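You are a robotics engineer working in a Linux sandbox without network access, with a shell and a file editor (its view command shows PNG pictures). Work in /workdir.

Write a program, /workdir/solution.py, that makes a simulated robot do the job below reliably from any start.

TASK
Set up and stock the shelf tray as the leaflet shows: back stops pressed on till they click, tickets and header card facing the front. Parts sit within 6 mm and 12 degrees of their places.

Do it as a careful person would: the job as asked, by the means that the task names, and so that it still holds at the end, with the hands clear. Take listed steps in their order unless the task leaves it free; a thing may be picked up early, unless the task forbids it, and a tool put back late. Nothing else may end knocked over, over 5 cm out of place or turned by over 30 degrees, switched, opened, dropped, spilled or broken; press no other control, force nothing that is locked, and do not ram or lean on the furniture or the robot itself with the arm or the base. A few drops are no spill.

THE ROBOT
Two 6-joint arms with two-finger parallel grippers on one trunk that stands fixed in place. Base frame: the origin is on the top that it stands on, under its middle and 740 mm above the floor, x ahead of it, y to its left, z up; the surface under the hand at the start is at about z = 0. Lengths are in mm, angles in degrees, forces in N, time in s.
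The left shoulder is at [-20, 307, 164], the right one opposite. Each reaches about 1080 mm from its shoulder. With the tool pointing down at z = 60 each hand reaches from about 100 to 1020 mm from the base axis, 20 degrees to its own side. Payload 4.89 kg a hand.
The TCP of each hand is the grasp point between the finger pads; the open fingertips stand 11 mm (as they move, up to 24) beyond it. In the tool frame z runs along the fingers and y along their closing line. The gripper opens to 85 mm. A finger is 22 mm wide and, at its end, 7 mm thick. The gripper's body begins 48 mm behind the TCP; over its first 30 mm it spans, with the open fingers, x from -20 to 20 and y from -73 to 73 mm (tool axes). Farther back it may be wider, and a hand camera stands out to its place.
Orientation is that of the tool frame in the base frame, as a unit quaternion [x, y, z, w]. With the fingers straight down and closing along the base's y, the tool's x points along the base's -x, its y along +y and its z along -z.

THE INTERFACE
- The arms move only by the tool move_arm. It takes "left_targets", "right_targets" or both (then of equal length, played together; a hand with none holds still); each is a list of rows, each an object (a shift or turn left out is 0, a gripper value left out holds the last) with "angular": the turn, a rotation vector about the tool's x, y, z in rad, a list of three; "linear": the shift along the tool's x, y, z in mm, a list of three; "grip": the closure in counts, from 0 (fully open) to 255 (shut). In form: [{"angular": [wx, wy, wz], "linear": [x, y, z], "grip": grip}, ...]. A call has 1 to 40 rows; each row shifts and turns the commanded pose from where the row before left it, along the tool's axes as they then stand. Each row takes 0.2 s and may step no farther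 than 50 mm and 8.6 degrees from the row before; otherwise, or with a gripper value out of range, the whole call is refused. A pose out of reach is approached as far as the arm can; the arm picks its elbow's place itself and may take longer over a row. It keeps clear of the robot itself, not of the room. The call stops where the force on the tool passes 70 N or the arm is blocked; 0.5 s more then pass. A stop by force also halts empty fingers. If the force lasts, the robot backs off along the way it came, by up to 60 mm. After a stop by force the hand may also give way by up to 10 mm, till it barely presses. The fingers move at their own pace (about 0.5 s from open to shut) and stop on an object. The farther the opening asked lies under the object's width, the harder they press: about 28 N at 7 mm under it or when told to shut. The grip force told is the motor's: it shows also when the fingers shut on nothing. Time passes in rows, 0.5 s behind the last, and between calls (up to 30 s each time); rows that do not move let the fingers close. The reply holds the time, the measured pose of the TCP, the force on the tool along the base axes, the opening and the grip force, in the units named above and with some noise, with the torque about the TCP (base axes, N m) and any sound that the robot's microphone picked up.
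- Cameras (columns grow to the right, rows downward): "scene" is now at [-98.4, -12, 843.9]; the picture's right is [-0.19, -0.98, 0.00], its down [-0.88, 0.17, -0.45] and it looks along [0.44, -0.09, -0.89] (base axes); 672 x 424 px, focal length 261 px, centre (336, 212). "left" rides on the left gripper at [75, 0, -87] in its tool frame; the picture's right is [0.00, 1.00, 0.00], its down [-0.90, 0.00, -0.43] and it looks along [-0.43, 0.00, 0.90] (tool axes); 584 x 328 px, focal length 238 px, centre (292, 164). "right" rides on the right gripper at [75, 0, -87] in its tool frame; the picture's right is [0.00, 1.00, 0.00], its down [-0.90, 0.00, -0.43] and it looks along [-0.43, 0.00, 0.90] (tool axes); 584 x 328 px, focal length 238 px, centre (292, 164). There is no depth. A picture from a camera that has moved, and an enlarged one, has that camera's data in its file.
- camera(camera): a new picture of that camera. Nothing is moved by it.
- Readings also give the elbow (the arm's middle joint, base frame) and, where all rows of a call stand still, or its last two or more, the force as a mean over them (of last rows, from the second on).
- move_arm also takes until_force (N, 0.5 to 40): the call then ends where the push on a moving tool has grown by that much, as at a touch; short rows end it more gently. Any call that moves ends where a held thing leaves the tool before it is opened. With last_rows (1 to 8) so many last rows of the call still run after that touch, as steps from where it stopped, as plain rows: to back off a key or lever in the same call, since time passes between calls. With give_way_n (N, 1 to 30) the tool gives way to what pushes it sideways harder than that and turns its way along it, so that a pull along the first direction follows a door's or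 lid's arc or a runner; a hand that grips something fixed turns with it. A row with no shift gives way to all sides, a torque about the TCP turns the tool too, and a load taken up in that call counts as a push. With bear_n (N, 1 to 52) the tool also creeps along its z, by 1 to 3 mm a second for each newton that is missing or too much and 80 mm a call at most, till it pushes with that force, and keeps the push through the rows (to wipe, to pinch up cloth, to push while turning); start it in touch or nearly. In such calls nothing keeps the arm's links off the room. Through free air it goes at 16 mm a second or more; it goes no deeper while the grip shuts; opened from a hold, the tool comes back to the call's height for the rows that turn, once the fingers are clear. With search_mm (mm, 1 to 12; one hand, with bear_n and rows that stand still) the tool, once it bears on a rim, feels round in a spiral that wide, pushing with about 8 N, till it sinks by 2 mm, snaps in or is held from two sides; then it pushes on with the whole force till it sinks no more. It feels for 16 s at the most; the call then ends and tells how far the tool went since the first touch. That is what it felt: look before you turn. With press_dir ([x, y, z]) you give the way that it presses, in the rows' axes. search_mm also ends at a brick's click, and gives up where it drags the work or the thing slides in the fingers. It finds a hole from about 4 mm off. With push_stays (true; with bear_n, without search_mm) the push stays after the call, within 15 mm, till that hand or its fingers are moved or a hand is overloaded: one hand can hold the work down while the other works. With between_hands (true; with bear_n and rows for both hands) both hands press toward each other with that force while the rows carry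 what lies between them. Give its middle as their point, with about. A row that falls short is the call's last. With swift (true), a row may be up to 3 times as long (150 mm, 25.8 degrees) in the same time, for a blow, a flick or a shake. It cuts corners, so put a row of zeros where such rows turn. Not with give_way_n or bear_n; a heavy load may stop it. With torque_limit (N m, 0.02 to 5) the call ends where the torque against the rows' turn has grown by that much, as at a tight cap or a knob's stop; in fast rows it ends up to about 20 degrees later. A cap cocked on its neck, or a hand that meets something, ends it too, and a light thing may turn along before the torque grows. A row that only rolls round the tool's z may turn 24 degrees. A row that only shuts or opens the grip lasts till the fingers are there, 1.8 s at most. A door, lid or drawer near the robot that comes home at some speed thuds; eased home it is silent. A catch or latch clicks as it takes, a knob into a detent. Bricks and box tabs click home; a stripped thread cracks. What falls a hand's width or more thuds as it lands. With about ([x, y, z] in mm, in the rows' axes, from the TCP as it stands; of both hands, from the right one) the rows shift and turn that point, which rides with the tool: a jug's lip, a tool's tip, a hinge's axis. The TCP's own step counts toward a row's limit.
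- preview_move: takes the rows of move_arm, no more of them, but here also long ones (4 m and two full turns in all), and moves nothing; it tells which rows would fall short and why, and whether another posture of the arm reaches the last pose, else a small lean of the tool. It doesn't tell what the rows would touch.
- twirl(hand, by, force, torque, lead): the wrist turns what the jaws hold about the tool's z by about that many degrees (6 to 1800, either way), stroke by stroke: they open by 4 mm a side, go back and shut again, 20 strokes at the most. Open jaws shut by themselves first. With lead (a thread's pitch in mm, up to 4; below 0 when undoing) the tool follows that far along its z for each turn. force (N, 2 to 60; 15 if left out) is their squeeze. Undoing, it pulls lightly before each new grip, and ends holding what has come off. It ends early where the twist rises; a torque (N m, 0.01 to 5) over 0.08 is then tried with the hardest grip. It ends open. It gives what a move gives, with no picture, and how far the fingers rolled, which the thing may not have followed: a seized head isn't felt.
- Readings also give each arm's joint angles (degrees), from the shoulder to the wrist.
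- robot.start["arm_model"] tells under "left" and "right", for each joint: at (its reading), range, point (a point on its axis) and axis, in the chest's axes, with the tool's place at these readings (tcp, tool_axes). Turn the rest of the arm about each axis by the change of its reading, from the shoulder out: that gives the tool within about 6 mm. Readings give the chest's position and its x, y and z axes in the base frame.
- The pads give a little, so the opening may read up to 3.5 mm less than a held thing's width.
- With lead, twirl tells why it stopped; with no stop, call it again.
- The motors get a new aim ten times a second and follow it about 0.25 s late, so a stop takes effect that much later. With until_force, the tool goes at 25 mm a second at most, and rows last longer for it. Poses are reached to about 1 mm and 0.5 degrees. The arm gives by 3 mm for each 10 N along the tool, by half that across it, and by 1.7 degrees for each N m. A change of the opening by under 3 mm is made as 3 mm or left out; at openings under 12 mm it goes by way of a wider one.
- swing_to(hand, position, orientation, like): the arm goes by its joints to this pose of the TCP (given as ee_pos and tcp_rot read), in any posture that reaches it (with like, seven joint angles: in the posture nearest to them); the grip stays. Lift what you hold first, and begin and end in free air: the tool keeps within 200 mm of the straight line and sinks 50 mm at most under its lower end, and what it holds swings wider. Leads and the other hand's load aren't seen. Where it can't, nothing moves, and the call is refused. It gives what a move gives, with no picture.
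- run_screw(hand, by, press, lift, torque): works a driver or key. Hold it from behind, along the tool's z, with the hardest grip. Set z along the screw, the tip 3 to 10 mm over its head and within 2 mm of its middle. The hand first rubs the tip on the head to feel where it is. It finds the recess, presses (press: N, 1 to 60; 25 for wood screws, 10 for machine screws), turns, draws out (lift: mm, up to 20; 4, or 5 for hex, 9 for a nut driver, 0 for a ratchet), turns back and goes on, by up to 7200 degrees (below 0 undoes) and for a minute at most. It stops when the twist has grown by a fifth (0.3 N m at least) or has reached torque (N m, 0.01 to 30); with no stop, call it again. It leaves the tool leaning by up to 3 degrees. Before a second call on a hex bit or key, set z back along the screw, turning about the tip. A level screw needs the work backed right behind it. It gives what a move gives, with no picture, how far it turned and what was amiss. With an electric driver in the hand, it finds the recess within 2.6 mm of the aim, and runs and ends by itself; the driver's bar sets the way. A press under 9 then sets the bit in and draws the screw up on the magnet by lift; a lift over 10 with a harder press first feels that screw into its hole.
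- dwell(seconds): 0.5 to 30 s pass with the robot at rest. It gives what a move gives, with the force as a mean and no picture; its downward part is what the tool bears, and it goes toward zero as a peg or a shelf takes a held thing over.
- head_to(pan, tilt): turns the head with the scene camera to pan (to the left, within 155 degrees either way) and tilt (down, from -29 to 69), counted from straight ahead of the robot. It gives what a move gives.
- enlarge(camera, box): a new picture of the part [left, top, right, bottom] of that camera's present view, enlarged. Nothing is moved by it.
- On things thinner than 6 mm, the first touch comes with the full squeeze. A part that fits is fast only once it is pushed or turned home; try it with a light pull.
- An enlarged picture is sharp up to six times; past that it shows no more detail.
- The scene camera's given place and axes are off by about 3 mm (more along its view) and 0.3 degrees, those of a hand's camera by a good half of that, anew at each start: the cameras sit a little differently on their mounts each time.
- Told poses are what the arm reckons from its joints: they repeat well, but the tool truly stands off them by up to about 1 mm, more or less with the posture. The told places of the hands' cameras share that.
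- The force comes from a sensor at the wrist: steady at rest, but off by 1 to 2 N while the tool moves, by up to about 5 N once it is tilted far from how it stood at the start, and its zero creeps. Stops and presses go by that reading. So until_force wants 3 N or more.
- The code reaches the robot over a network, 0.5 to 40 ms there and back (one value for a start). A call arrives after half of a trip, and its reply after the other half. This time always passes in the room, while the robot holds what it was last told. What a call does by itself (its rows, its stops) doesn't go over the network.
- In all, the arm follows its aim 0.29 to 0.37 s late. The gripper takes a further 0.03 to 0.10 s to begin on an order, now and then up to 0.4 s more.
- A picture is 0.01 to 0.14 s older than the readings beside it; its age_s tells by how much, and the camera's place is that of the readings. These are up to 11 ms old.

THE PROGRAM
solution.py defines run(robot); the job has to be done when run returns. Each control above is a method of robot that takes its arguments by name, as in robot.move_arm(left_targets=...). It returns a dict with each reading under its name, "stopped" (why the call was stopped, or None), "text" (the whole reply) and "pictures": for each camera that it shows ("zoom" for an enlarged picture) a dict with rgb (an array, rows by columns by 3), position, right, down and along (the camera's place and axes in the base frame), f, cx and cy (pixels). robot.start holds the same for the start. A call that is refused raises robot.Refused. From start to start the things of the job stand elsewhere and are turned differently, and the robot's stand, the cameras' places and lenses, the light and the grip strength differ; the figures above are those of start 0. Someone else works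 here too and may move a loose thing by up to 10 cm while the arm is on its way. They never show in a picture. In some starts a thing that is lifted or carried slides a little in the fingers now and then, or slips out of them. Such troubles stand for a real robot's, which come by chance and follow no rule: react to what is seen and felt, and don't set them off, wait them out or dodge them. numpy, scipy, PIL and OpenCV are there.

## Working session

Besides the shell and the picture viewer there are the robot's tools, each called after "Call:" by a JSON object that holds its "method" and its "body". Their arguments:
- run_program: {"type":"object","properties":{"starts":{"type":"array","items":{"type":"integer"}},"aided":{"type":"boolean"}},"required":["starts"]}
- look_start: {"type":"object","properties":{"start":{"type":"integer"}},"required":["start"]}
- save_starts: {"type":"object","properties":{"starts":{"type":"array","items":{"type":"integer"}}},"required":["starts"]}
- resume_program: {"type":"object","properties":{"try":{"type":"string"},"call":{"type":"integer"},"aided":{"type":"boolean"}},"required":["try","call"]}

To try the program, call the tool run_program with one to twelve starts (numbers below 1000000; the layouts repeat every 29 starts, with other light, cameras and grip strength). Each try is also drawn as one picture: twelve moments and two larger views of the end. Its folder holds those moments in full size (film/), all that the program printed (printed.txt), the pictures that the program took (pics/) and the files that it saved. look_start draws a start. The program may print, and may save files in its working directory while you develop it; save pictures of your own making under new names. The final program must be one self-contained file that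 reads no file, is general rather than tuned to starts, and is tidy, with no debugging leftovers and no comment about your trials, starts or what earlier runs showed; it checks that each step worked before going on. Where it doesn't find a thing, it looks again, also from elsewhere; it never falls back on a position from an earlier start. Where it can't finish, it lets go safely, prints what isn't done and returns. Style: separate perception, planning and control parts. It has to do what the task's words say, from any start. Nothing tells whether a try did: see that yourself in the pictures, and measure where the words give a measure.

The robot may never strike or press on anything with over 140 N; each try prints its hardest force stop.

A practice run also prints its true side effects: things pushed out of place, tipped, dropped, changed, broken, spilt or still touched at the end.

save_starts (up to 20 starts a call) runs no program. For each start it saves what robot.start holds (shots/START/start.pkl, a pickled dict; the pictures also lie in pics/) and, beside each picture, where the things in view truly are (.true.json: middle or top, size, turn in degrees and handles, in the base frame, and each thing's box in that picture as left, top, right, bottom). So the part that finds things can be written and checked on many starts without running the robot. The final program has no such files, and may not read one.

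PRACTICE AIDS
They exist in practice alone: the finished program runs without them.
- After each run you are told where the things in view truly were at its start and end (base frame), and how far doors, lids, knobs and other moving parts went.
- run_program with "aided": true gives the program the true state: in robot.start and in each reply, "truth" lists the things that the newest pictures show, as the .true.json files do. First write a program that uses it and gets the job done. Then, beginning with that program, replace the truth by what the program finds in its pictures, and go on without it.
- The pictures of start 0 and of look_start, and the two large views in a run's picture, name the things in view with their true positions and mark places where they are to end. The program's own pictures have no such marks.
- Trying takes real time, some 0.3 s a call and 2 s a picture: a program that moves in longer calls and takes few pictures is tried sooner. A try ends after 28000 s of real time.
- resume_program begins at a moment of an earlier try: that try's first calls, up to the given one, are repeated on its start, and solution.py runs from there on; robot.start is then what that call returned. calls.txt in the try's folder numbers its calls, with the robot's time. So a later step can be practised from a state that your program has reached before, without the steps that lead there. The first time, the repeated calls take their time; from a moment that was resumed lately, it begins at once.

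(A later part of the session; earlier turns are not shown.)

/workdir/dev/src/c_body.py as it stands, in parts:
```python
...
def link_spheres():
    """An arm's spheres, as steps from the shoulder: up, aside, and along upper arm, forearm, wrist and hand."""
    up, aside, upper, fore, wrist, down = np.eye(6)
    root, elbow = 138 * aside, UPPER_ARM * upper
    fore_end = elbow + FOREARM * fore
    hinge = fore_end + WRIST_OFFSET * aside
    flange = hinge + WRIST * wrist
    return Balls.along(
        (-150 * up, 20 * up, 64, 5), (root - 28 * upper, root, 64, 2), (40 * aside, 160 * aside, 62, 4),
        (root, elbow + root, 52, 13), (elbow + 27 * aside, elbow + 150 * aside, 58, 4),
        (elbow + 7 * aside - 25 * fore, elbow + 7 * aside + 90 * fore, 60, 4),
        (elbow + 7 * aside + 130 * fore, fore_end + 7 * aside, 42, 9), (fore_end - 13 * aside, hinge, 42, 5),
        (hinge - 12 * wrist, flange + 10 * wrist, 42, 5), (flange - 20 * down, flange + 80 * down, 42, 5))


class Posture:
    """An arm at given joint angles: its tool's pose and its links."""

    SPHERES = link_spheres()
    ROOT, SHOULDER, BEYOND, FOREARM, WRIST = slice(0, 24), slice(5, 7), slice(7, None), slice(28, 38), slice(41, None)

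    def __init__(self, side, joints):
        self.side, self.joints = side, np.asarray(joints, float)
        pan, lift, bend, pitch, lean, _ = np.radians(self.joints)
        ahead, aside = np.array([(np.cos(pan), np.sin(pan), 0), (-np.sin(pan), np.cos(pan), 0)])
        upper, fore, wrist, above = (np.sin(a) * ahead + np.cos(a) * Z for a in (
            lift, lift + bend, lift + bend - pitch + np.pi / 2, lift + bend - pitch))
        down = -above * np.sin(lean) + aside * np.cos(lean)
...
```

```bash
cd /workdir/dev; cat src/g_control.py src/h_job.py
```

```text
# =====================================================================================
# CONTROL
# =====================================================================================

class Setback(Exception):
    """A step didn't work; the job looks again and goes on from what it finds."""


def paced(poses, step, angle=7.0):
    """Row by row along a way, starting and ending softly."""
    lengths = [max(d / step, a / angle, 1e-6) for d, a in map(difference, poses, poses[1:])]
    marks = np.concatenate([[0], np.cumsum(lengths)])
    for count in itertools.count(1):
        speeds = np.minimum(1, np.minimum(np.arange(count) + 1, count - np.arange(count)) / 3)
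        if speeds.sum() >= marks[-1]:
            break
    spots = np.interp(np.cumsum(speeds) / speeds.sum() * marks[-1], marks, np.arange(len(poses)))
    starts = np.minimum(spots.astype(int), len(poses) - 2)
    return [between(poses[i], poses[i + 1], spot - i) for i, spot in zip(starts, spots)]


@dataclass
class Hold:
    part: Thing
    grasp: Grasp
    pose: np.ndarray        # of the part, in the tool's frame


class Arm:
    """One arm and its gripper. Rows are steps from the commanded pose, so that is kept track of."""

    def __init__(self, robot, side, readings):
        self.robot, self.side, self.readings = robot, side, readings
        self.aim, self.hold, self.clicked = self.tool, None, False

    def reading(self, name):
        return self.readings[f"{self.side}_{name}"]

    @property
    def tool(self):
        return frame(Rotation.from_quat(self.reading("tcp_rot")).as_matrix(), self.reading("ee_pos"))

    @property
    def posture(self):
        return Posture(self.side, np.delete(self.reading("joint angles"), 2))

    @property
    def gap(self):
        return self.reading("finger_gap")

    @property
    def hand(self):
        """The gripper's boxes with what it holds, in the tool's frame."""
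        held = [self.hold.part.kind.shape.boxes.at(self.hold.pose)] if self.hold else []
        return Boxes.joined([gripper(round(self.gap))] + held)

    def grips(self, width):
        return max(width - 4, 2) < self.gap < width + 2.5 and self.reading("grasp_force") > 4

    def play(self, poses, gap=None, **options):
        """One row for each pose, with the fingers set in the last ones; tells why it was stopped."""
        steps = [inverse(a) @ b for a, b in zip([self.aim] + poses, poses)]
        rows = [{"linear": step[:3, 3].tolist(), "angular": rotation_vector(step).tolist()} for step in steps]
        if gap is not None:
            rows[-3:][0]["grip"] = int(np.clip(round(3 * (OPEN - gap)), 0, 255))
        for first in range(0, len(rows), 40):
            self.readings.update(self.robot.move_arm(**{f"{self.side}_targets": rows[first:first + 40]}, **options))
            self.clicked |= any(sound in self.readings["text"] for sound in ("snap", "click"))
            if self.readings["stopped"]:
                break
        self.aim = self.tool if self.readings["stopped"] else poses[-1]
        if self.hold and not self.grips(self.hold.grasp.width):
            part, part.pose, self.hold = self.hold.part, self.tool @ self.hold.pose, None
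            raise Setback(f"the {part.name} slipped out of the fingers")
        return self.readings["stopped"]

    def settle(self):
        """In free air the tool stands on its aim, so what lies between them is partly a wrong belief."""
        distance, degrees = difference(self.aim, self.tool)
        aim = between(self.aim, self.tool, 0.15 if degrees < 1.2 else 1.0)
        aim[:3, 3] = between(self.aim, self.tool, 1 - 0.5 / max(distance, 1.0))[:3, 3]
        self.aim = aim

    def follow(self, legs, gap=None, step=40.0):
        """Goes along the legs of a route, through free air."""
        poses = [self.aim]
        for leg in legs:
            poses += paced([poses[-1]] + leg[1:], step)
        if not legs and gap is None:
            return
        stopped = self.play(poses[1:] or poses, gap)
        missed = difference(self.tool, poses[-1])[0] > 15
        self.settle()
        if stopped or missed:
            raise Setback(f"the {self.side} arm didn't get through: {stopped or 'it fell short'}")

    def go(self, tool, step=25.0):
        self.follow([[self.aim, tool]], step=step)

    def move_by(self, offset, step=20.0):
        self.go(shift(*offset) @ self.aim, step)

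    def feel(self, tool, way, force, step=5.0):
        """Goes to the line that leads out from a pose, then along it to the pose; tells whether it met something."""
        out = (self.aim - tool)[:3, 3] @ way
        poses = paced([self.aim, along(way, out) @ tool], 10.0, 4.0)
        poses += [along(way, rest) @ tool for rest in np.linspace(out, 0, int(np.ceil(abs(out) / step)) + 1)[1:]]
        met = self.play(poses, until_force=force) is not None
        on_line = along(way, (self.tool - tool)[:3, 3] @ way) @ tool
        if met and max(difference(on_line, self.tool)) < 2.5:
            self.aim = on_line
        return met

    def set_gap(self, gap):
        self.play([self.aim], gap)

    def take_hold(self, part, grasp):
        """Shuts the fingers, which centres and squares the part between them."""
        off = inverse(part.pose @ grasp.tool) @ self.tool
        self.set_gap(grasp.squeeze)
        if not self.grips(grasp.width):
            raise Setback(f"the fingers didn't get hold of the {part.name}")
        off = shift(off[0, 3], 0, off[2, 3]) @ turn(Y, np.degrees(rotation_vector(off)[1]))
        self.hold = Hold(part, grasp, inverse(grasp.tool @ off))

    def let_go(self):
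        hold, self.hold = self.hold, None
        self.set_gap(hold.grasp.release)


class Cameras:
    """Takes pictures, and knows for each what the robot itself hides."""

    def __init__(self, robot, arms):
        self.robot, self.arms = robot, arms
        self.whole = dict(robot.start["pictures"])
        self.lenses = {"scene": Lens(0.25), "left": Lens(), "right": Lens()}

    def view_of(self, name, picture):
        arms = self.arms.values()
        return View(picture, self.lenses[name], Boxes.joined([MAST_FOOT] + [arm.hand.at(arm.tool) for arm in arms]),
                    Balls.joined([MAST] + [arm.posture.links for arm in arms]))

    def take(self, name, around=None):
        """A picture, enlarged round the given points if these lie close together."""
        whole = self.whole[name]
        size = np.array(whole["rgb"].shape[1::-1])
        if around is not None:
            pose = self.arms[name].tool @ CAMERA_MOUNT if name in SIDES else camera_pose(whole)
            local = apply(inverse(pose), np.reshape(around, (-1, 3)))
            pixels = np.clip(local[:, :2] / np.maximum(local[:, 2:], 1) * whole["f"] + size / 2, 0, size)
            span = size * np.clip((np.ptp(pixels, axis=0) / size).max(), 0.2, 1)
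            if span[0] < 0.85 * size[0]:
                corner = np.clip((pixels.min(0) + pixels.max(0) - span) / 2, 0, size - span)
                box = [int(value) for value in (*corner, *(corner + span))]
                return self.view_of(name, self.robot.enlarge(camera=name, box=box)["pictures"]["zoom"])
        self.whole[name] = self.robot.camera(camera=name)["pictures"][name]
        view = self.view_of(name, self.whole[name])
        view.balance()
        return view


# =====================================================================================
# THE JOB
# =====================================================================================

class Rig:
    """The arms and cameras in the room: gets about and keeps the world up to date."""

    def __init__(self, robot):
        readings = dict(robot.start)
        self.arms = {side: Arm(robot, side, readings) for side in SIDES}
        self.cameras = Cameras(robot, self.arms)
        self.world, self.barred = None, []

    def planner(self):
        return Planner(self.world, {side: arm.posture for side, arm in self.arms.items()}, self.barred)

    def follow(self, arm, legs, gap=None):
        """Goes along a route; an end that the arm doesn't get to is not tried again."""
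        try:
            arm.follow(legs, gap)
        except Setback:
            if legs and "left the tool" not in arm.readings["text"]:
                self.barred.append((arm.side, legs[-1][-1]))
            raise

    def travel(self, side, tool, rests=None, gap=None):
        """Brings a hand to a pose, and first the other arm to a rest; with no rests, that arm stays."""
        arm, idle, planner = self.arms[side], self.arms[other(side)], self.planner()
        goal = Posture.reaching(side, tool)
        if rests is None:
            rests = planner.rests_beside([goal], arm.hand)
        for rest in sorted(rests, key=lambda rest: abs(rest.joints[0] - idle.posture.joints[0])) or [idle.posture]:
            there = np.abs(rest.joints - idle.posture.joints).max() < 3
            aside = [] if there else planner.route(idle.posture, rest, idle.hand, arm.posture, arm.hand)
            legs = None if aside is None else planner.route(arm.posture, goal, arm.hand, rest, idle.hand)
            if legs is not None:
                self.follow(idle, aside)
                self.follow(arm, legs, gap)
                return
        self.barred.append((side, tool))
        raise Setback(f"there is no way for the {side} arm")

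    def look_from(self, side, point, height, turns, around=None):
        """Pictures of a point by a hand's camera, with the hand turned in these ways as far as it can be."""
        planner, views = self.planner(), []
        postures = filter(None, (planner.outlook(side, point, height, degrees) for degrees in turns))
        now = self.arms[side].posture.joints[5]
        for posture in sorted(postures, key=lambda posture: -posture.joints[5] * now):
            with contextlib.suppress(Setback):
                self.travel(side, posture.tool, gap=OPEN)
                views.append(self.cameras.take(side, around))
        return views

    def scene_views(self):
        tiles = [Boxes.spanning((x - 220, x + 220, y - 250, y + 250, 0, 0)) for x in (150, 550) for y in (-450, 0, 450)]
        return [self.cameras.take("scene")] + [self.cameras.take("scene", tile.corners()) for tile in tiles]

    def survey(self):
        """Looks from on high without panning a shoulder, then from nearer by, and finds all things."""
        views = []
        for side, arm in self.arms.items():
            arm.move_by(80 * Z)
            for roll in sorted((-120, 0, 120), key=lambda roll: -roll * arm.posture.joints[5]):
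                arm.follow([[p.tool for p in swing(arm.posture, upright(side, arm.posture.joints[0], roll))]])
                views.append(self.cameras.take(side))
        views = self.scene_views() + views
        self.world = World(table_spans(views))
        take_stock(views, self.world)
        for side in SIDES:
            outward = 1 if side == "left" else -1
            middle = self.world.table[1].mean()
            for x, y, turns in ((430, 120, (0,)), (400, 400, (0,)), (180, 300, (180,))):
                views += self.look_from(side, (x, middle + outward * y), 400, turns)
        self.world = World(table_spans(views))
        take_stock(views, self.world)
        self.hunt(views)

    def hunt(self, views):
        """Looks from ever new places for what is missing on the table."""
        (near, _), (right, left) = self.world.table
        places = [(x, y) for y in np.linspace(right + 250, left - 250, 4) for x in (near + 180, 500)]
        for (x, y), degrees in zip(places + places, itertools.cycle((90, 270, 180))):
            if all(thing.kind is STOCK_BOX for thing in self.world.missing):
                return
            side = "left" if y > 0 else "right"
            views += self.look_from(side, (x, y), 300, [degrees]) or self.look_from(other(side), (x, y), 300, [degrees])
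            take_stock(views, self.world)

    def calibrate(self, side):
        """Learns how a hand's camera sits, from pictures of the plate with the hand turned."""
        plate = self.world.plate
        views = (self.look_from(side, plate.position, 230, (0, 180)) + self.look_from(side, plate.position, 130, (90, 270)))
        result = calibrate(views, plate.pose, self.world.obstacles(plate))
        if result:
            self.cameras.lenses[side].error, pose = result
            self.world.move(plate, pose)
        return views if result else []

    def find_again(self, thing):
        """Looks for a thing that is not where it was thought to be, first round that place."""
        world, place = self.world, thing.position
        world.lose(thing)
        views = []
        for side in sorted(SIDES, key=lambda side: np.linalg.norm(base_of(side) - place)):
            views = views or self.look_from(side, place, 260, (0, 120, 240))
        views.append(self.cameras.take("scene", Boxes.spanning(centred(500, 500, 0)).at(shift(*place)).corners()))
        take_stock(views, world)
        self.hunt(views)

    def measure(self, views, thing, reach):
        """Brings a thing's pose up to date; tells whether the views bear it out."""
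        fit = refine(views, self.world, thing, reach)
        if fit.support > 0.3:
            self.world.move(thing, fit.pose)
        return fit.support > 0.3


# Where a part is tried in its slot, along and across, from where that seems to be.
TRIALS = ((1.2, 0), (-1.2, 0), (2.4, 0), (-2.4, 0), (0, 1.5), (0, -1.5), (1.2, 1.5), (-1.2, 1.5), (1.2, -1.5), (-1.2, -1.5),
          (3.6, 0), (-3.6, 0))


class Job(Rig):
    """Carries the parts to their places, step by step."""

    def size_up(self, carry):
        """From over the part, measures it and its neighbours, and sees that the hand can still come down."""
        part, pick, world = carry.part, carry.pick, self.world
        base = part.carrier or part
        views = [self.cameras.take(pick.side)]
        for thing in world.things:
            if thing is not part and not thing.carrier and thing.kind.shape.size.max() < 400 and \
                    thing.boxes.distance(part.position[None])[0] < 110:
                self.measure(views, thing, 6)
        views = [self.cameras.take(pick.side, part.boxes.grown(18).corners())]
        if not (self.measure(views, part, 7) and presence(views, world, part).share > 0.2):
            self.find_again(base)
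            raise Setback(f"the {part.name} wasn't where it had been")
        if not self.planner().reach(pick.side, part, part.pose, pick.grasp, pick.grasp.opening):
            self.barred.append((pick.side, pick.tool))
            raise Setback(f"there is no room for the fingers at the {part.name}")

    def pick(self, carry):
        arm, part, grasp = self.arms[carry.pick.side], carry.part, carry.pick.grasp
        way = way_out(carry.pick.tool)
        self.travel(arm.side, along(way, 90) @ carry.pick.tool, carry.pick.rests, grasp.opening)
        self.size_up(carry)
        tool = part.pose @ grasp.tool
        growth = (fingertip(grasp.width) - fingertip(grasp.opening)) * -(tool[:3, 2] @ way)
        met = arm.feel(along(way, (growth + 8) if grasp.low else 0) @ tool, way, 6)
        if grasp.low and not met:
            touched = arm.feel(along(way, -growth - 3) @ tool, way, 4, 1.5)
            arm.go(along(way, growth + 0.6) @ arm.aim if touched else tool)
        if met:
            raise Setback(f"the fingers met something beside the {part.name}")
        arm.take_hold(part, grasp)
        part.carrier, part.slot, part.found = None, None, False
        arm.move_by(30 * way, 8)

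    def touch(self, arm, seated, rim, offset):
        """Lowers the part from over the rim, at an offset from its slot; tells how far short of the seat it ends."""
        tool = seated @ shift(*offset) @ inverse(arm.hold.pose)
        arm.feel(shift(z=-4) @ tool, Z, 5, 1.5)
        return (arm.tool - tool)[2, 3]

    def lower(self, arm, spot):
        """Feels the part into its slot. It may have slid down in the fingers, which a touch on the rim tells."""
        rim = spot.slot.rim if spot.slot else 0
        near = 3 if arm.hold.part.kind is STOP else 1.6

        def attempt(offset, above):
            arm.go(shift(z=above - (arm.aim - spot.pose @ inverse(arm.hold.pose))[2, 3]) @ arm.aim, 8)
            return self.touch(arm, spot.pose, rim, offset)

        arm.feel(shift(z=rim + 22) @ spot.pose @ inverse(arm.hold.pose), Z, 6)
        arm.settle()
        short = self.touch(arm, spot.pose, rim, (0, 0))
        print("   short", round(short, 1))
        if short < near or not rim:
            return short
        slid = max(attempt((0, -3.8), short + rim + 2) - rim, 0)
        print("   slid", round(slid, 1))
        for offset in ((0, 0),) * int(short - slid < near) + TRIALS:
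            short = attempt(offset, slid + rim + 2.5)
            print("   short", offset, round(short, 1))
            if short - slid < near:
                return short
        raise Setback(f"the {arm.hold.part.name} didn't go into its slot")

    def put(self, carry):
        arm, part, spot, world = self.arms[carry.put.side], carry.part, carry.spot, self.world
        over = shift(z=TRAVEL_HEIGHT + 2 - arm.hand.at(carry.put.tool).corners()[..., 2].min())
        self.travel(arm.side, over @ carry.put.tool, carry.put.rests)
        if spot.carrier:
            seat = inverse(spot.carrier.pose) @ spot.pose
            if not self.measure([self.cameras.take(arm.side)], spot.carrier, 5):
                raise Setback(f"the {spot.carrier.name} wasn't where it had been")
            spot.pose = spot.carrier.pose @ seat
        self.lower(arm, spot)
        if part.kind is STOP and spot.carrier:
            arm.clicked = False
            arm.feel(shift(z=-14) @ arm.aim, Z, 36, 1.0)
            print("   clicked", arm.clicked)
            arm.play([arm.aim])
        arm.let_go()
        vars(part).update(vars(spot), found=True)
        arm.move_by(80 * Z, 15)
        views = [self.cameras.take(arm.side)]
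        refine(views, world, part, 3), presence(views, world, part)

    def next_carry(self, slots):
        """The cheapest carry towards one of these slots, by as few way stations as can be."""
        planner = self.planner()
        pairs = [(part, slot) for slot in slots for part in self.world.things
                 if part.kind is slot.kind and part.colour == slot.colour and part.carrier is not self.world.plate]
        if len(slots[0].kind.colours) == 1:
            pairs = [pair for pair in pairs if pair[1] is slots[0]]
        return cheapest(planner.plan(*pair, 0) for pair in pairs) or next(filter(None, (planner.plan(*pair) for pair in pairs)), None)

    def do_step(self, slots):
        for _ in range(4 + 4 * len(slots)):
            empty = [slot for slot in slots if not self.world.sitting_in(slot)]
            if not empty:
                return True
            carry = self.next_carry(empty)
            if not carry:
                return False
            try:
                self.pick(carry)
                if carry.meeting is not None:
                    self.hand_over(carry)
                self.put(carry)
            except Setback as setback:
                self.recover(carry, setback)
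        return False

    def recover(self, carry, setback):
        print("SETBACK", setback)
        for arm in self.arms.values():
            if arm.hold:
                raise setback
        arm = self.arms[carry.pick.side]
        arm.set_gap(carry.pick.grasp.opening)
        arm.move_by(60 * Z)
        if not carry.part.found:
            for side in SIDES:
                self.look_from(side, carry.part.position, 180, (0, 120, 240))
            raise setback

    def run(self):
        self.survey()
        for side in SIDES:
            self.calibrate(side)
        for part in self.world.kit:
            part.doubtful = False
        for _, slots in itertools.groupby(PLATE.slots, lambda slot: slot.kind):
            if not self.do_step(list(slots)):
                break


def run(robot):
    Job(robot).run()
```

```bash
cd /workdir/dev; cat hook_log.py lib.py feas.py why.py
```

```text
# ---------------------------------------------------------------- dev logging
import pickle, sys, traceback, re
LOG, EVENTS = [], []
def _tag(depth=2):
    f = sys._getframe(depth); tag = []
    while f and len(tag) < 7:
        if f.f_code.co_name not in ('play', 'do_step', 'run', 'call', '<module>', '<listcomp>', '<lambda>', 'w', '<genexpr>', 'follow', 'go'): tag.append(f.f_code.co_name)
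        if f.f_code.co_name == 'run': break
        f = f.f_back
    return '<'.join(tag)
class Spy:
    def __init__(s, robot):
        s._r, s.start, s.Refused, s.n, s.truth, s.state = robot, robot.start, robot.Refused, 0, robot.start.get('truth'), dict(robot.start)
    def __getattr__(s, name):
        def call(**kw):
            r = getattr(s._r, name)(**kw); s.n += 1; tag = _tag()
            if 'truth' in r: s.truth = r['truth']
            if 'left_ee_pos' in r: s.state = {k: v for k, v in r.items() if k not in ('pictures', 'truth')}
            e = dict(n=s.n, name=name, tag=tag, state=s.state, truth=r.get('truth'), kw={k: v for k, v in kw.items() if not k.endswith('targets')}, side=next((k[:-8] for k in kw if k.endswith('targets')), kw.get('camera')))
            if r.get('pictures'):
                e['pic'] = {k: v for k, v in list(r['pictures'].values())[0].items() if k != 'rgb'}; e['world'] = snap()
            LOG.append(e)
            if name == 'move_arm':
                h = e['side']; extra = ' '.join(l for l in r['text'].split('\n') if not l.startswith(('t:', 'left', 'right', 'chest', 'head', 'stopped')))
                st = re.sub(r'stopped in row (\d+).*changed by as much.*', r'TOUCH\1', r['stopped'] or '')
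                say(f"#{s.n} t{r['t']:.0f} {h[0]} {tag} {r[h+'_ee_pos']} F{r[h+'_force']} T{r[h+'_torque']} g{r[h+'_finger_gap']}/{r[h+'_grasp_force']}", st[:110], extra[:250])
            return r
        return call
LINES = []
_print = print
def say(*a): LINES.append(' '.join(map(str, a)))
def print(*a, **k):
    say(*a)
    if not str(a[0]).startswith('   '): _print(*a)
def snap():
    w = JOB.world if JOB else None
    if w is None: return None
    ks = w.kit
    return dict(table=w.table, kit=[(t.kind.name, t.colour, t.pose.copy(), ks.index(t.carrier) if t.carrier else None, t.carrier.kind.slots.index(t.slot) if t.carrier else None, t.found, t.doubtful) for t in ks],
                holds={h: (ks.index(a.hold.part), a.hold.pose.copy()) for h, a in JOB.arms.items() if a.hold}, lenses={k: (l.trust, l.error, l.gains, l.table_seen) for k, l in JOB.cameras.lenses.items()})
_refine, _presence, _search, _calibrate = refine, presence, search, calibrate
def refine(views, world, thing, reach):
    f = _refine(views, world, thing, reach); t = _tag()
    if 'orient' not in t: say('   fit', t, thing.name, f.pose[:3, 3].round(1), round(heading(f.pose), 2), 'moved', (inverse(thing.pose) @ f.pose)[:2, 3].round(1), round(heading(inverse(thing.pose) @ f.pose), 1), 'sup %.2f' % f.support, f.count, f.doubt.round(2))
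    return f
def presence(views, world, thing):
    f = _presence(views, world, thing); say('   presence', _tag(), thing.name, '%.2f/%.2f' % (f.share, f.looks)); return f
def search(sights, skin, kind, *a, **k):
    f = _search(sights, skin, kind, *a, **k); say('   search', kind.name, f.pose[:3, 3].round(), round(heading(f.pose)), '%.2f/%.2f' % (f.share, f.looks)); return f
def calibrate(views, *a):
    r = _calibrate(views, *a); say('   calibrated', len(views), r and (r[0].round(2), r[1][:3, 3].round(1), round(heading(r[1]), 2))); return r
_pick = Job.pick
def w(job, c):
    say('== CARRY', f'(after #{job.arms["left"].robot.n})', c.part.name, c.pick.side, c.put.side, 'cost %.1f' % c.cost, 'from', c.part.pose[:3, 3].round(), 'to', c.spot.pose[:3, 3].round(1), round(heading(c.spot.pose)), c.spot.carrier and c.spot.carrier.name, 'grasp', c.pick.grasp.tool[:3, 3].round(), c.pick.grasp.tool[:3, 2].round(2), c.pick.grasp.width)
    _pick(job, c)
Job.pick = w
JOB = None
def run(robot):
    global JOB
    JOB = Job(Spy(robot))
    try: globals().get('MAIN', Job.run)(JOB)
    except Exception: say(traceback.format_exc()); _print(traceback.format_exc()[-400:])
    finally:
        open('trace.txt', 'w').write('\n'.join(LINES) + '\n')
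        pickle.dump(dict(log=LOG, end=snap(), start={k: v for k, v in robot.start.items() if k != 'pictures'}), open('log.pkl', 'wb'))
import glob,os
_D=os.path.dirname(os.path.abspath(__file__))
exec(compile(''.join(open(f).read() for f in sorted(glob.glob(_D+'/src/*.py'))),'solution','exec'))
import pickle,json,time,sys
def start(s): return pickle.load(open(f'{_D}/../shots/{s}/start.pkl','rb'))
def truth(s):
    return json.load(open(f'{_D}/../shots/{s}/pics/000_scene.true.json'))['things']
def tool_of(r,h): return frame(Rotation.from_quat(r[h+'_tcp_rot']).as_matrix(),r[h+'_ee_pos'])
def joints_of(r,h): return np.delete(r[h+'_joint angles'],2)
from PIL import Image
def load_run(name):
    """log entries with pictures attached lazily"""
    d=f'{_D}/../runs/{name}'; R=pickle.load(open(d+'/log.pkl','rb'))
    files=sorted(f for f in glob.glob(d+'/pics/*.png') if not os.path.basename(f).startswith('000_'))
    P=[e for e in R['log'] if 'pic' in e]
    if len(files)==len(P):
        for e,f in zip(P,files): e['file']=f
    else:
        for e,f in zip(P,files): e['file']=f
        print('picture count differs',len(files),len(P))
    R['pics']=P
    return R
def pic(e):
    p=dict(e['pic']); p['rgb']=np.array(Image.open(e['file']).convert('RGB')); return p
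def robot_of(st):
    P=[Posture(h,joints_of(st,h)) for h in SIDES]
    return Boxes.joined([MAST_FOOT]+[gripper(round(st[h+'_finger_gap'])).at(tool_of(st,h)) for h in SIDES]), Balls.joined([MAST]+[p.links for p in P])
NAMES={'back stop':(STOP,'orange'),'lane divider':(DIVIDER,'grey'),'front fence':(FENCE,'grey'),'mini liner carton':(CARTON,'purple'),'cotton swab carton':(CARTON,'green'),'fabric plaster carton':(CARTON,'red'),'header card':(HEADER,'teal'),**{c+' price ticket':(TICKET,c) for c in COLOURS},
 'shelf tray plate':(PLATE,'grey'),'shelf tray leaflet':(LEAFLET,'grey'),'ticket card box':(STOCK_BOX,'yellow'),'card holder':(HOLDERS[0],'wood'),'divider holder':(HOLDERS[1],'wood'),'fence holder':(HOLDERS[2],'wood'),'ticket holder':(HOLDERS[3],'wood')}
def true_pose(t):
    T=shift(*t['centre'])@turn(Z,t['yaw'])@turn(X,t['tilt'])
    if NAMES[t['name']][0] in (PLATE,LEAFLET,STOCK_BOX)+HOLDERS: T[2,3]=0
    return T
def merged(lists):
    th=[]
    for t in (t for l in lists for t in l):
        if t['name'] in NAMES and not any(u['name']==t['name'] and np.linalg.norm(np.array(u['centre'])-t['centre'])<20 for u in th): th.append(t)
    return th
def compare(world,th,quiet=False):
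    out=[];worst=0
    for t in th:
        k,c=NAMES[t['name']];T=true_pose(t)
        m=min((x for x in world.things if x.kind is k and x.colour==c),key=lambda x:np.linalg.norm(x.pose[:3,3]-T[:3,3]),default=None)
        if m is None: out.append(f'MISS {c} {k.name}');continue
        d=np.linalg.norm(m.pose[:3,3]-T[:3,3]); a=min(difference(m.pose@turn(Z,f),T)[1] for f in ((0,) if k in (PLATE,LEAFLET) else (0,180)))
        if d>5 or a>5 or not quiet: out.append(f"{'BAD ' if d>8 or a>8 else ''}{m.name.replace(' ','_')}:{d:.0f}/{a:.0f}")
    return ' '.join(out)
def draw(view,things,scale=1):
    im=cv2.resize(view.rgb,None,fx=scale,fy=scale,interpolation=cv2.INTER_CUBIC).copy()
    for t in things:
        for body in t.kind.shape.bodies:
            for a,b,_,_ in convex_edges(body):
                p,s=view.project(apply(t.pose,[a,b]))
                if s.min()>0.02 and np.abs(p).max()<5000: cv2.line(im,tuple((p[0]*scale*4-2).astype(int)),tuple((p[1]*scale*4-2).astype(int)),(0,255,255),1,cv2.LINE_AA,2)
    return im
def views_of(R,entries,errors=False):
    L={c:Lens(0.25 if c=='scene' else 1.0,R['errors'][c] if errors else np.zeros(6)) for c in ('scene','left','right')}
    for e in R['pics']:
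        if e['pic']['f']<345 and ('survey' in e['tag'] or 'calib' in e['tag']): View(pic(e),L[e['side']],*robot_of(e['state'])).balance()
    return [View(pic(e),L[e['side']],*robot_of(e['state'])) for e in entries]
PAL=dict(table=(90,60,40),wood=(230,170,60),grey=(220,220,220),orange=(255,110,0),red=(255,0,40),purple=(160,60,255),green=(0,220,0),teal=(0,200,220),yellow=(255,255,0))
def classes(v): return sum(v.member([c])[...,None]*np.array(PAL[c]) for c in PAINTS).astype(np.uint8)
def world_from(sn):
    w=World(sn['table'])
    for t,(k,c,p,ci,si,f,d) in zip(w.kit,sn['kit']):
        t.colour,t.pose,t.found,t.doubtful=c,p.copy(),f,d;t.carrier=None if ci is None else w.kit[ci];t.slot=None if ci is None else t.carrier.kind.slots[si]
    return w
def view_at(e,sn=None):
    sn=sn or e['world'];B,A=robot_of(e['state']);w=world_from(sn)
    if e['world']: B=Boxes.joined([B]+[w.kit[i].kind.shape.boxes.at(tool_of(e['state'],h)@p) for h,(i,p) in e['world']['holds'].items()])
    return View(pic(e),Lens(*sn['lenses'][e['side']]),B,A)
from lib import *
def table_of(s):
    st=start(s);v=View(st['pictures']['scene'],Lens(),*robot_of(st));v.balance();return table_spans([v])
def world_of(s):
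    th=merged([json.load(open(f'/workdir/shots/{s}/pics/000_{c}.true.json'))['things'] for c in ('scene','left','right')])
    t=table_of(s); left=round((t[1,1]-700)/50)*50+700 if t[1,1]<880 else 900
    if left<t[1,0]+1380: left=min(900,round((t[1,0]+1400)/50)*50)
    w=World(np.array([(-50,850),(left-1400,left)],float))
    for t in th:
        k,c=NAMES[t['name']];T=true_pose(t)
        if k in (PLATE,LEAFLET,STOP,CARTON): w.move(next(x for x in w.missing if x.kind is k and x.colour==c),T)
    for H in HOLDERS:
        k=H.slots[0].kind;ts=[t for t in th if NAMES[t['name']][0] is k];h=next(x for x in w.kit if x.kind is H)
        if not ts: continue
        c=np.mean([t['centre'] for t in ts],0) if len(ts)==len(H.slots) else next((t['centre'] for t in ts if 'green' in t['name']),ts[0]['centre'])
        w.move(h,shift(*c[:2])@turn(Z,ts[0]['yaw']));left=list(k.colours)
        for r in w.riders(h):
            t=min(ts,key=lambda t:np.linalg.norm(r.position-t['centre']));r.doubtful=False
            r.colour=NAMES[t['name']][1] if np.linalg.norm(r.position-t['centre'])<10 else None
        for r in w.riders(h):
            r.colour=r.colour or next((c for c in k.colours if all(x.colour!=c for x in w.riders(h))),k.colours[0])
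    return w
if __name__=='__main__':
  for s in eval(sys.argv[1]):
    w=world_of(s);st=start(s);now={h:upright(h,Posture(h,joints_of(st,h)).joints[0]) for h in SIDES};out=[];t0=time.time()
    P=Planner(w,now);head=f"{s} wall{w.table[1,1]:.0f} {[np.round(P.pans[h]).astype(int).tolist() for h in SIDES]}"
    for slot in PLATE.slots:
        txt=''
        for n in range(3):
            P=Planner(w,now)
            c=[p for p in w.things if p.kind is slot.kind and p.carrier is not w.plate and p.colour==slot.colour]
            if not c: txt='-';break
            cy=min(filter(None,(P.plan(p,slot,0) for p in c)),key=lambda c:c.cost,default=None) or next(filter(None,(P.plan(p,slot) for p in c)),None)
            if cy is None: p=c[0];txt+=f'FAIL({p.name}@{p.position[:2].round()})';p.pose,p.carrier,p.slot=w.plate.pose@slot.seat,w.plate,slot;break
            p=cy.part;a,b=(Posture.reaching(r.side,shift(z=40)@r.tool) for r in (cy.pick,cy.put))
            r=cy.meeting is not None or next((r for r in (P.route(a,b,loaded(p,cy.pick.grasp),q,OPEN_HAND,p) for q in cy.put.rests if q in cy.pick.rests) if r),None)
            txt+=f"{cy.pick.side[0]}{'H' if cy.meeting is not None else ''}{cy.cost:.0f}"+('!' if r is None else '+' if r is not True and len(r)>3 else '')
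            now[b.side]=b
            vars(p).update(vars(cy.spot))
            if p.carrier is w.plate: break
        out.append(txt)
    print(head,' '.join(out),f'{time.time()-t0:.0f}s',flush=True)
from feas import *
def terms(posture,hand,obs,margin):
    if posture is None: return {'IK':-99}
    links, hand = posture.links, hand.at(posture.tool);root = links[posture.ROOT]
    return dict(hand=hand.clearance(obs, margin + 30) - margin, links=links[posture.BEYOND].clearance(obs) - 8,rw=root.clearance(links[posture.WRIST]) - 30, rh=root.clearance(hand) - 15,fh=links[posture.FOREARM].clearance(hand) - 15, th=TRUNK.clearance(hand) - 18, tl=TRUNK.clearance(links) - 12)
def why(w,P,part,pose,grasps,release=False):
    for side in SIDES:
        rows=[]
        for g in grasps:
            tool=pose@g.tool;worst=(99,'')
            for up in (0,45,100):
                p=Posture.reaching(side,along(way_out(tool),up)@tool)
                t=terms(p,gripper(g.release if release else g.opening),P.obstacles(part),1)
                if p and not P.pans[side][0]<=p.joints[0]<=P.pans[side][1]: t['pan']=-50
                k=min(t,key=t.get)
                if t[k]<worst[0]:
                    who=''
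                    if k in('hand','links'):
                        body=gripper(g.opening).at(p.tool) if k=='hand' else p.links[p.BEYOND]
                        who=min([(x.name,x.boxes) for x in w.things if x is not part]+[('room',w.room()),('foot',MAST_FOOT)],key=lambda nb:body.clearance(nb[1]))[0]
                    worst=(round(t[k],1),k,who,up,p and p.joints.round().tolist())
            rows.append(worst)
        print('  ',side,sorted(rows,key=lambda r:-r[0])[:2])
if __name__=='__main__':
  for s,name in eval(sys.argv[1]):
    w=world_of(s);st=start(s);now={h:upright(h,Posture(h,joints_of(st,h)).joints[0]) for h in SIDES}
    p=next(x for x in w.things if x.name==name);slot=next(x for x in PLATE.slots if x.kind is p.kind and x.colour==p.colour)
    for q in PLATE.slots[:PLATE.slots.index(slot)]:
        x=next((x for x in w.things if x.kind is q.kind and x.colour==q.colour and x.carrier is not w.plate and x is not p),None)
        if x: x.pose,x.carrier,x.slot=w.plate.pose@q.seat,w.plate,q
    P=Planner(w,now);print(s,name,p.position.round(),'pick');G=[g for g in top_grasps(p.kind) if g.final]
    why(w,P,p,p.pose,G);print(' put');why(w,P,p,w.plate.pose@slot.seat,G,True)
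```

```bash
cd /workdir/dev; python3 - <<'E'
import re
s=open('src/c_body.py').read()
s=s.replace("(-150 * up, 20 * up, 64, 5), (root - 28 * upper, root, 64, 2), (40 * aside, 160 * aside, 62, 4),","(-150 * up, 20 * up, 64, 5), (96 * aside - 5 * upper, root, 83.5, 1), (40 * aside, 160 * aside, 62, 4),")
s=s.replace("slice(0, 24), slice(5, 7), slice(7, None), slice(28, 38), slice(41, None)","slice(0, 23), slice(5, 10), slice(10, None), slice(27, 37), slice(40, None)")
open('src/c_body.py','w').write(s)
E
export OMP_NUM_THREADS=1 OPENBLAS_NUM_THREADS=1
(timeout 560 python3 feas.py "range(0,29,2)" > /tmp/f0.txt 2>&1 &) ; timeout 560 python3 feas.py "range(1,29,2)" > /tmp/f1.txt 2>&1; sleep 5; cat /tmp/f0.txt /tmp/f1.txt | sort -n
```

```text
1 wall700 [[-170, 169], [-169, 170]] r18l2 l11l2 l12l2 l3 r3 l3 l2 l2 r2 l2 r2 l4 r4 l4 r2 12s
3 wall600 [[-170, 169], [-15, 169]] l2 l2 rH17 r3 r3 r3 r2 l2 l14!r2 l16r2 l4 FAIL(purple ticket@[ 266. -508.]) l5 l6 r2 10s
5 wall800 [[-170, 169], [-170, 170]] l2 l11l2 - l3 r4 r4 r4 l2 r2 r3 r2 l5 l3 l4 r2 10s
7 wall600 [[-170, 169], [-169, 169]] l2 l2 l2 r3 r3 r3 r2 r2 r2 - r2 FAIL(purple ticket@[ 187. -496.]) l8 r16l8 r2 12s
9 wall600 [[-169, 170], [-170, 169]] l2 r5 l12l2 l3 l3 l3 r2 l1 r2 r2 l2 - - - r2 10s
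11 wall750 [[-170, 169], [-51, 170]] l2 r3 l18l2 l3 l2 l3 l2 r2 r2 l2 r10r2 l3 l3 l3 r2 13s
13 wall900 [[-169, 170], [-169, 169]] l3 l12l2 lH16 l3 r5 r5 l3 r1 l3 r3 l2 r4 l2 r2 l2 17s
15 wall600 [[-169, 169], [-169, 170]] r2 r4 l12l2 l3 l3 l3 l2 r2 l3 r2 r3 r3 l5 l5 r2 12s
17 wall700 [[-169, 170], [-169, 170]] l2 r3 lH18 l3 l3 l3 l2 r2 - r2 r3 l5 r4 r4 r2 12s
19 wall900 [[-170, 169], [-169, 169]] l2 l5 l12l2 l3 l2 l4 l3 l2 l2 l3 l3 r4 r4 r3 l3 13s
21 wall900 [[-169, 170], [-170, 170]] l2 l2 l12l2 l3 l3 l3 l2 l2 l2 l3 l2 r4 l2 r2 l2 10s
23 wall750 [[-169, 170], [-169, 169]] l11l2 l11l2 - l3 l2 l3 l2 l2 r3 r2 r2 r3 l3 l4 r2 17s
25 wall600 [[-169, 170], [-170, 170]] l2 r3 lH16 l3 r3 r3 r2 l2 r3 r2 r2 - - - r2 10s
27 wall700 [[-169, 170], [-170, 169]] l2 l2 l12l2 l3 l2 l3 l2 r2 r2 r2 r2 FAIL(purple ticket@[ 224. -153.]) r3 FAIL(red ticket@[ 200. -301.]) r2 15s
```

```bash
cd /workdir/dev; cat /tmp/f0.txt; export OMP_NUM_THREADS=1 OPENBLAS_NUM_THREADS=1
seq 2 2 28 | xargs -P2 -I{} sh -c 'timeout 100 python3 feas.py "[{}]" || echo {} TIMEOUT' | sort -n
```

```text
2 wall650 [[-169, 170], [-170, 169]] l2 l2 r3 l3 l3 l3 r2 l1 - r3 r2 FAIL(purple ticket@[ 265. -211.]) l4 l5 r2 11s
4 wall800 [[-170, 169], [2, 169]] l4 l12l2 - l3 l3 l3 l1 r1 r10r2 r2 r2 l4 l2 r2 r2 17s
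6 wall750 [[-170, 169], [-169, 170]] l2 l2 l12l2 r4 r4 r4 r4 r2 r7l2 r3 l4 l5 r4 r3 r2 17s
8 wall900 [[-169, 170], [-170, 170]] l3 l2 r21l2 l8 l2 l3 l2 l2 l2 r2 l2 l3 r3 r3 l2 25s
10 wall700 [[-170, 169], [-170, 170]] rH18 l12l2 l12l2 l3 l2 r4 r4 l2 r3 l3 r2 r3 r3 l5 r2 28s
12 wall500 [[-169, 170], [-170, 170]] r2 r2 r2 r3 r3 r3 r2 r2 r2 r3 r8r2 r4 r5 r7 r3 13s
14 wall800 [[-169, 170], [-169, 170]] - - - l3 l3 l4 l3 r1 l2 l3 r8 l3 l2 r2 l1 11s
16 wall700 [[-169, 170], [-170, 169]] l2 r3 FAIL(back stop@[124. 333.]) l3 l3 l3 l2 r2 r2 r3 l2 r4 r2 l4 r2 10s
18 wall700 [[-169, 170], [-169, 169]] l2 l2 l13l2 l3 l3 l3 l2 l1 l2 r2 l2 l2 r2 l4 r2 13s
20 wall800 [[-169, 170], [-170, 169]] l12l2 - - l3 l3 l3 l2 l2 r3 r2 r2 r3 r3 r3 l2 12s
22 wall700 [[-170, 169], [-169, 170]] l2 l12l2 l12l2 l3 l2 l4 r3 r1 r2 r3 r3 l2 r2 r2 r2 17s
24 wall750 [[-169, 170], [-169, 170]] l2 l2 - r3 l3 l3 l2 r2 l2 r2 r2 l4 l3 l4 r2 10s
26 wall900 [[-170, 169], [-169, 170]] l2 lH17 - l3 l3 l3 l4 l2 r3 l3 l9r3 l3 l3 r5 r2 16s
28 wall700 [[-170, 170], [-169, 170]] l2 l13l2 l12l2 l6 r3 r3 r2 l2 - r2 r2 l5 r3 r3 r2 14s
```

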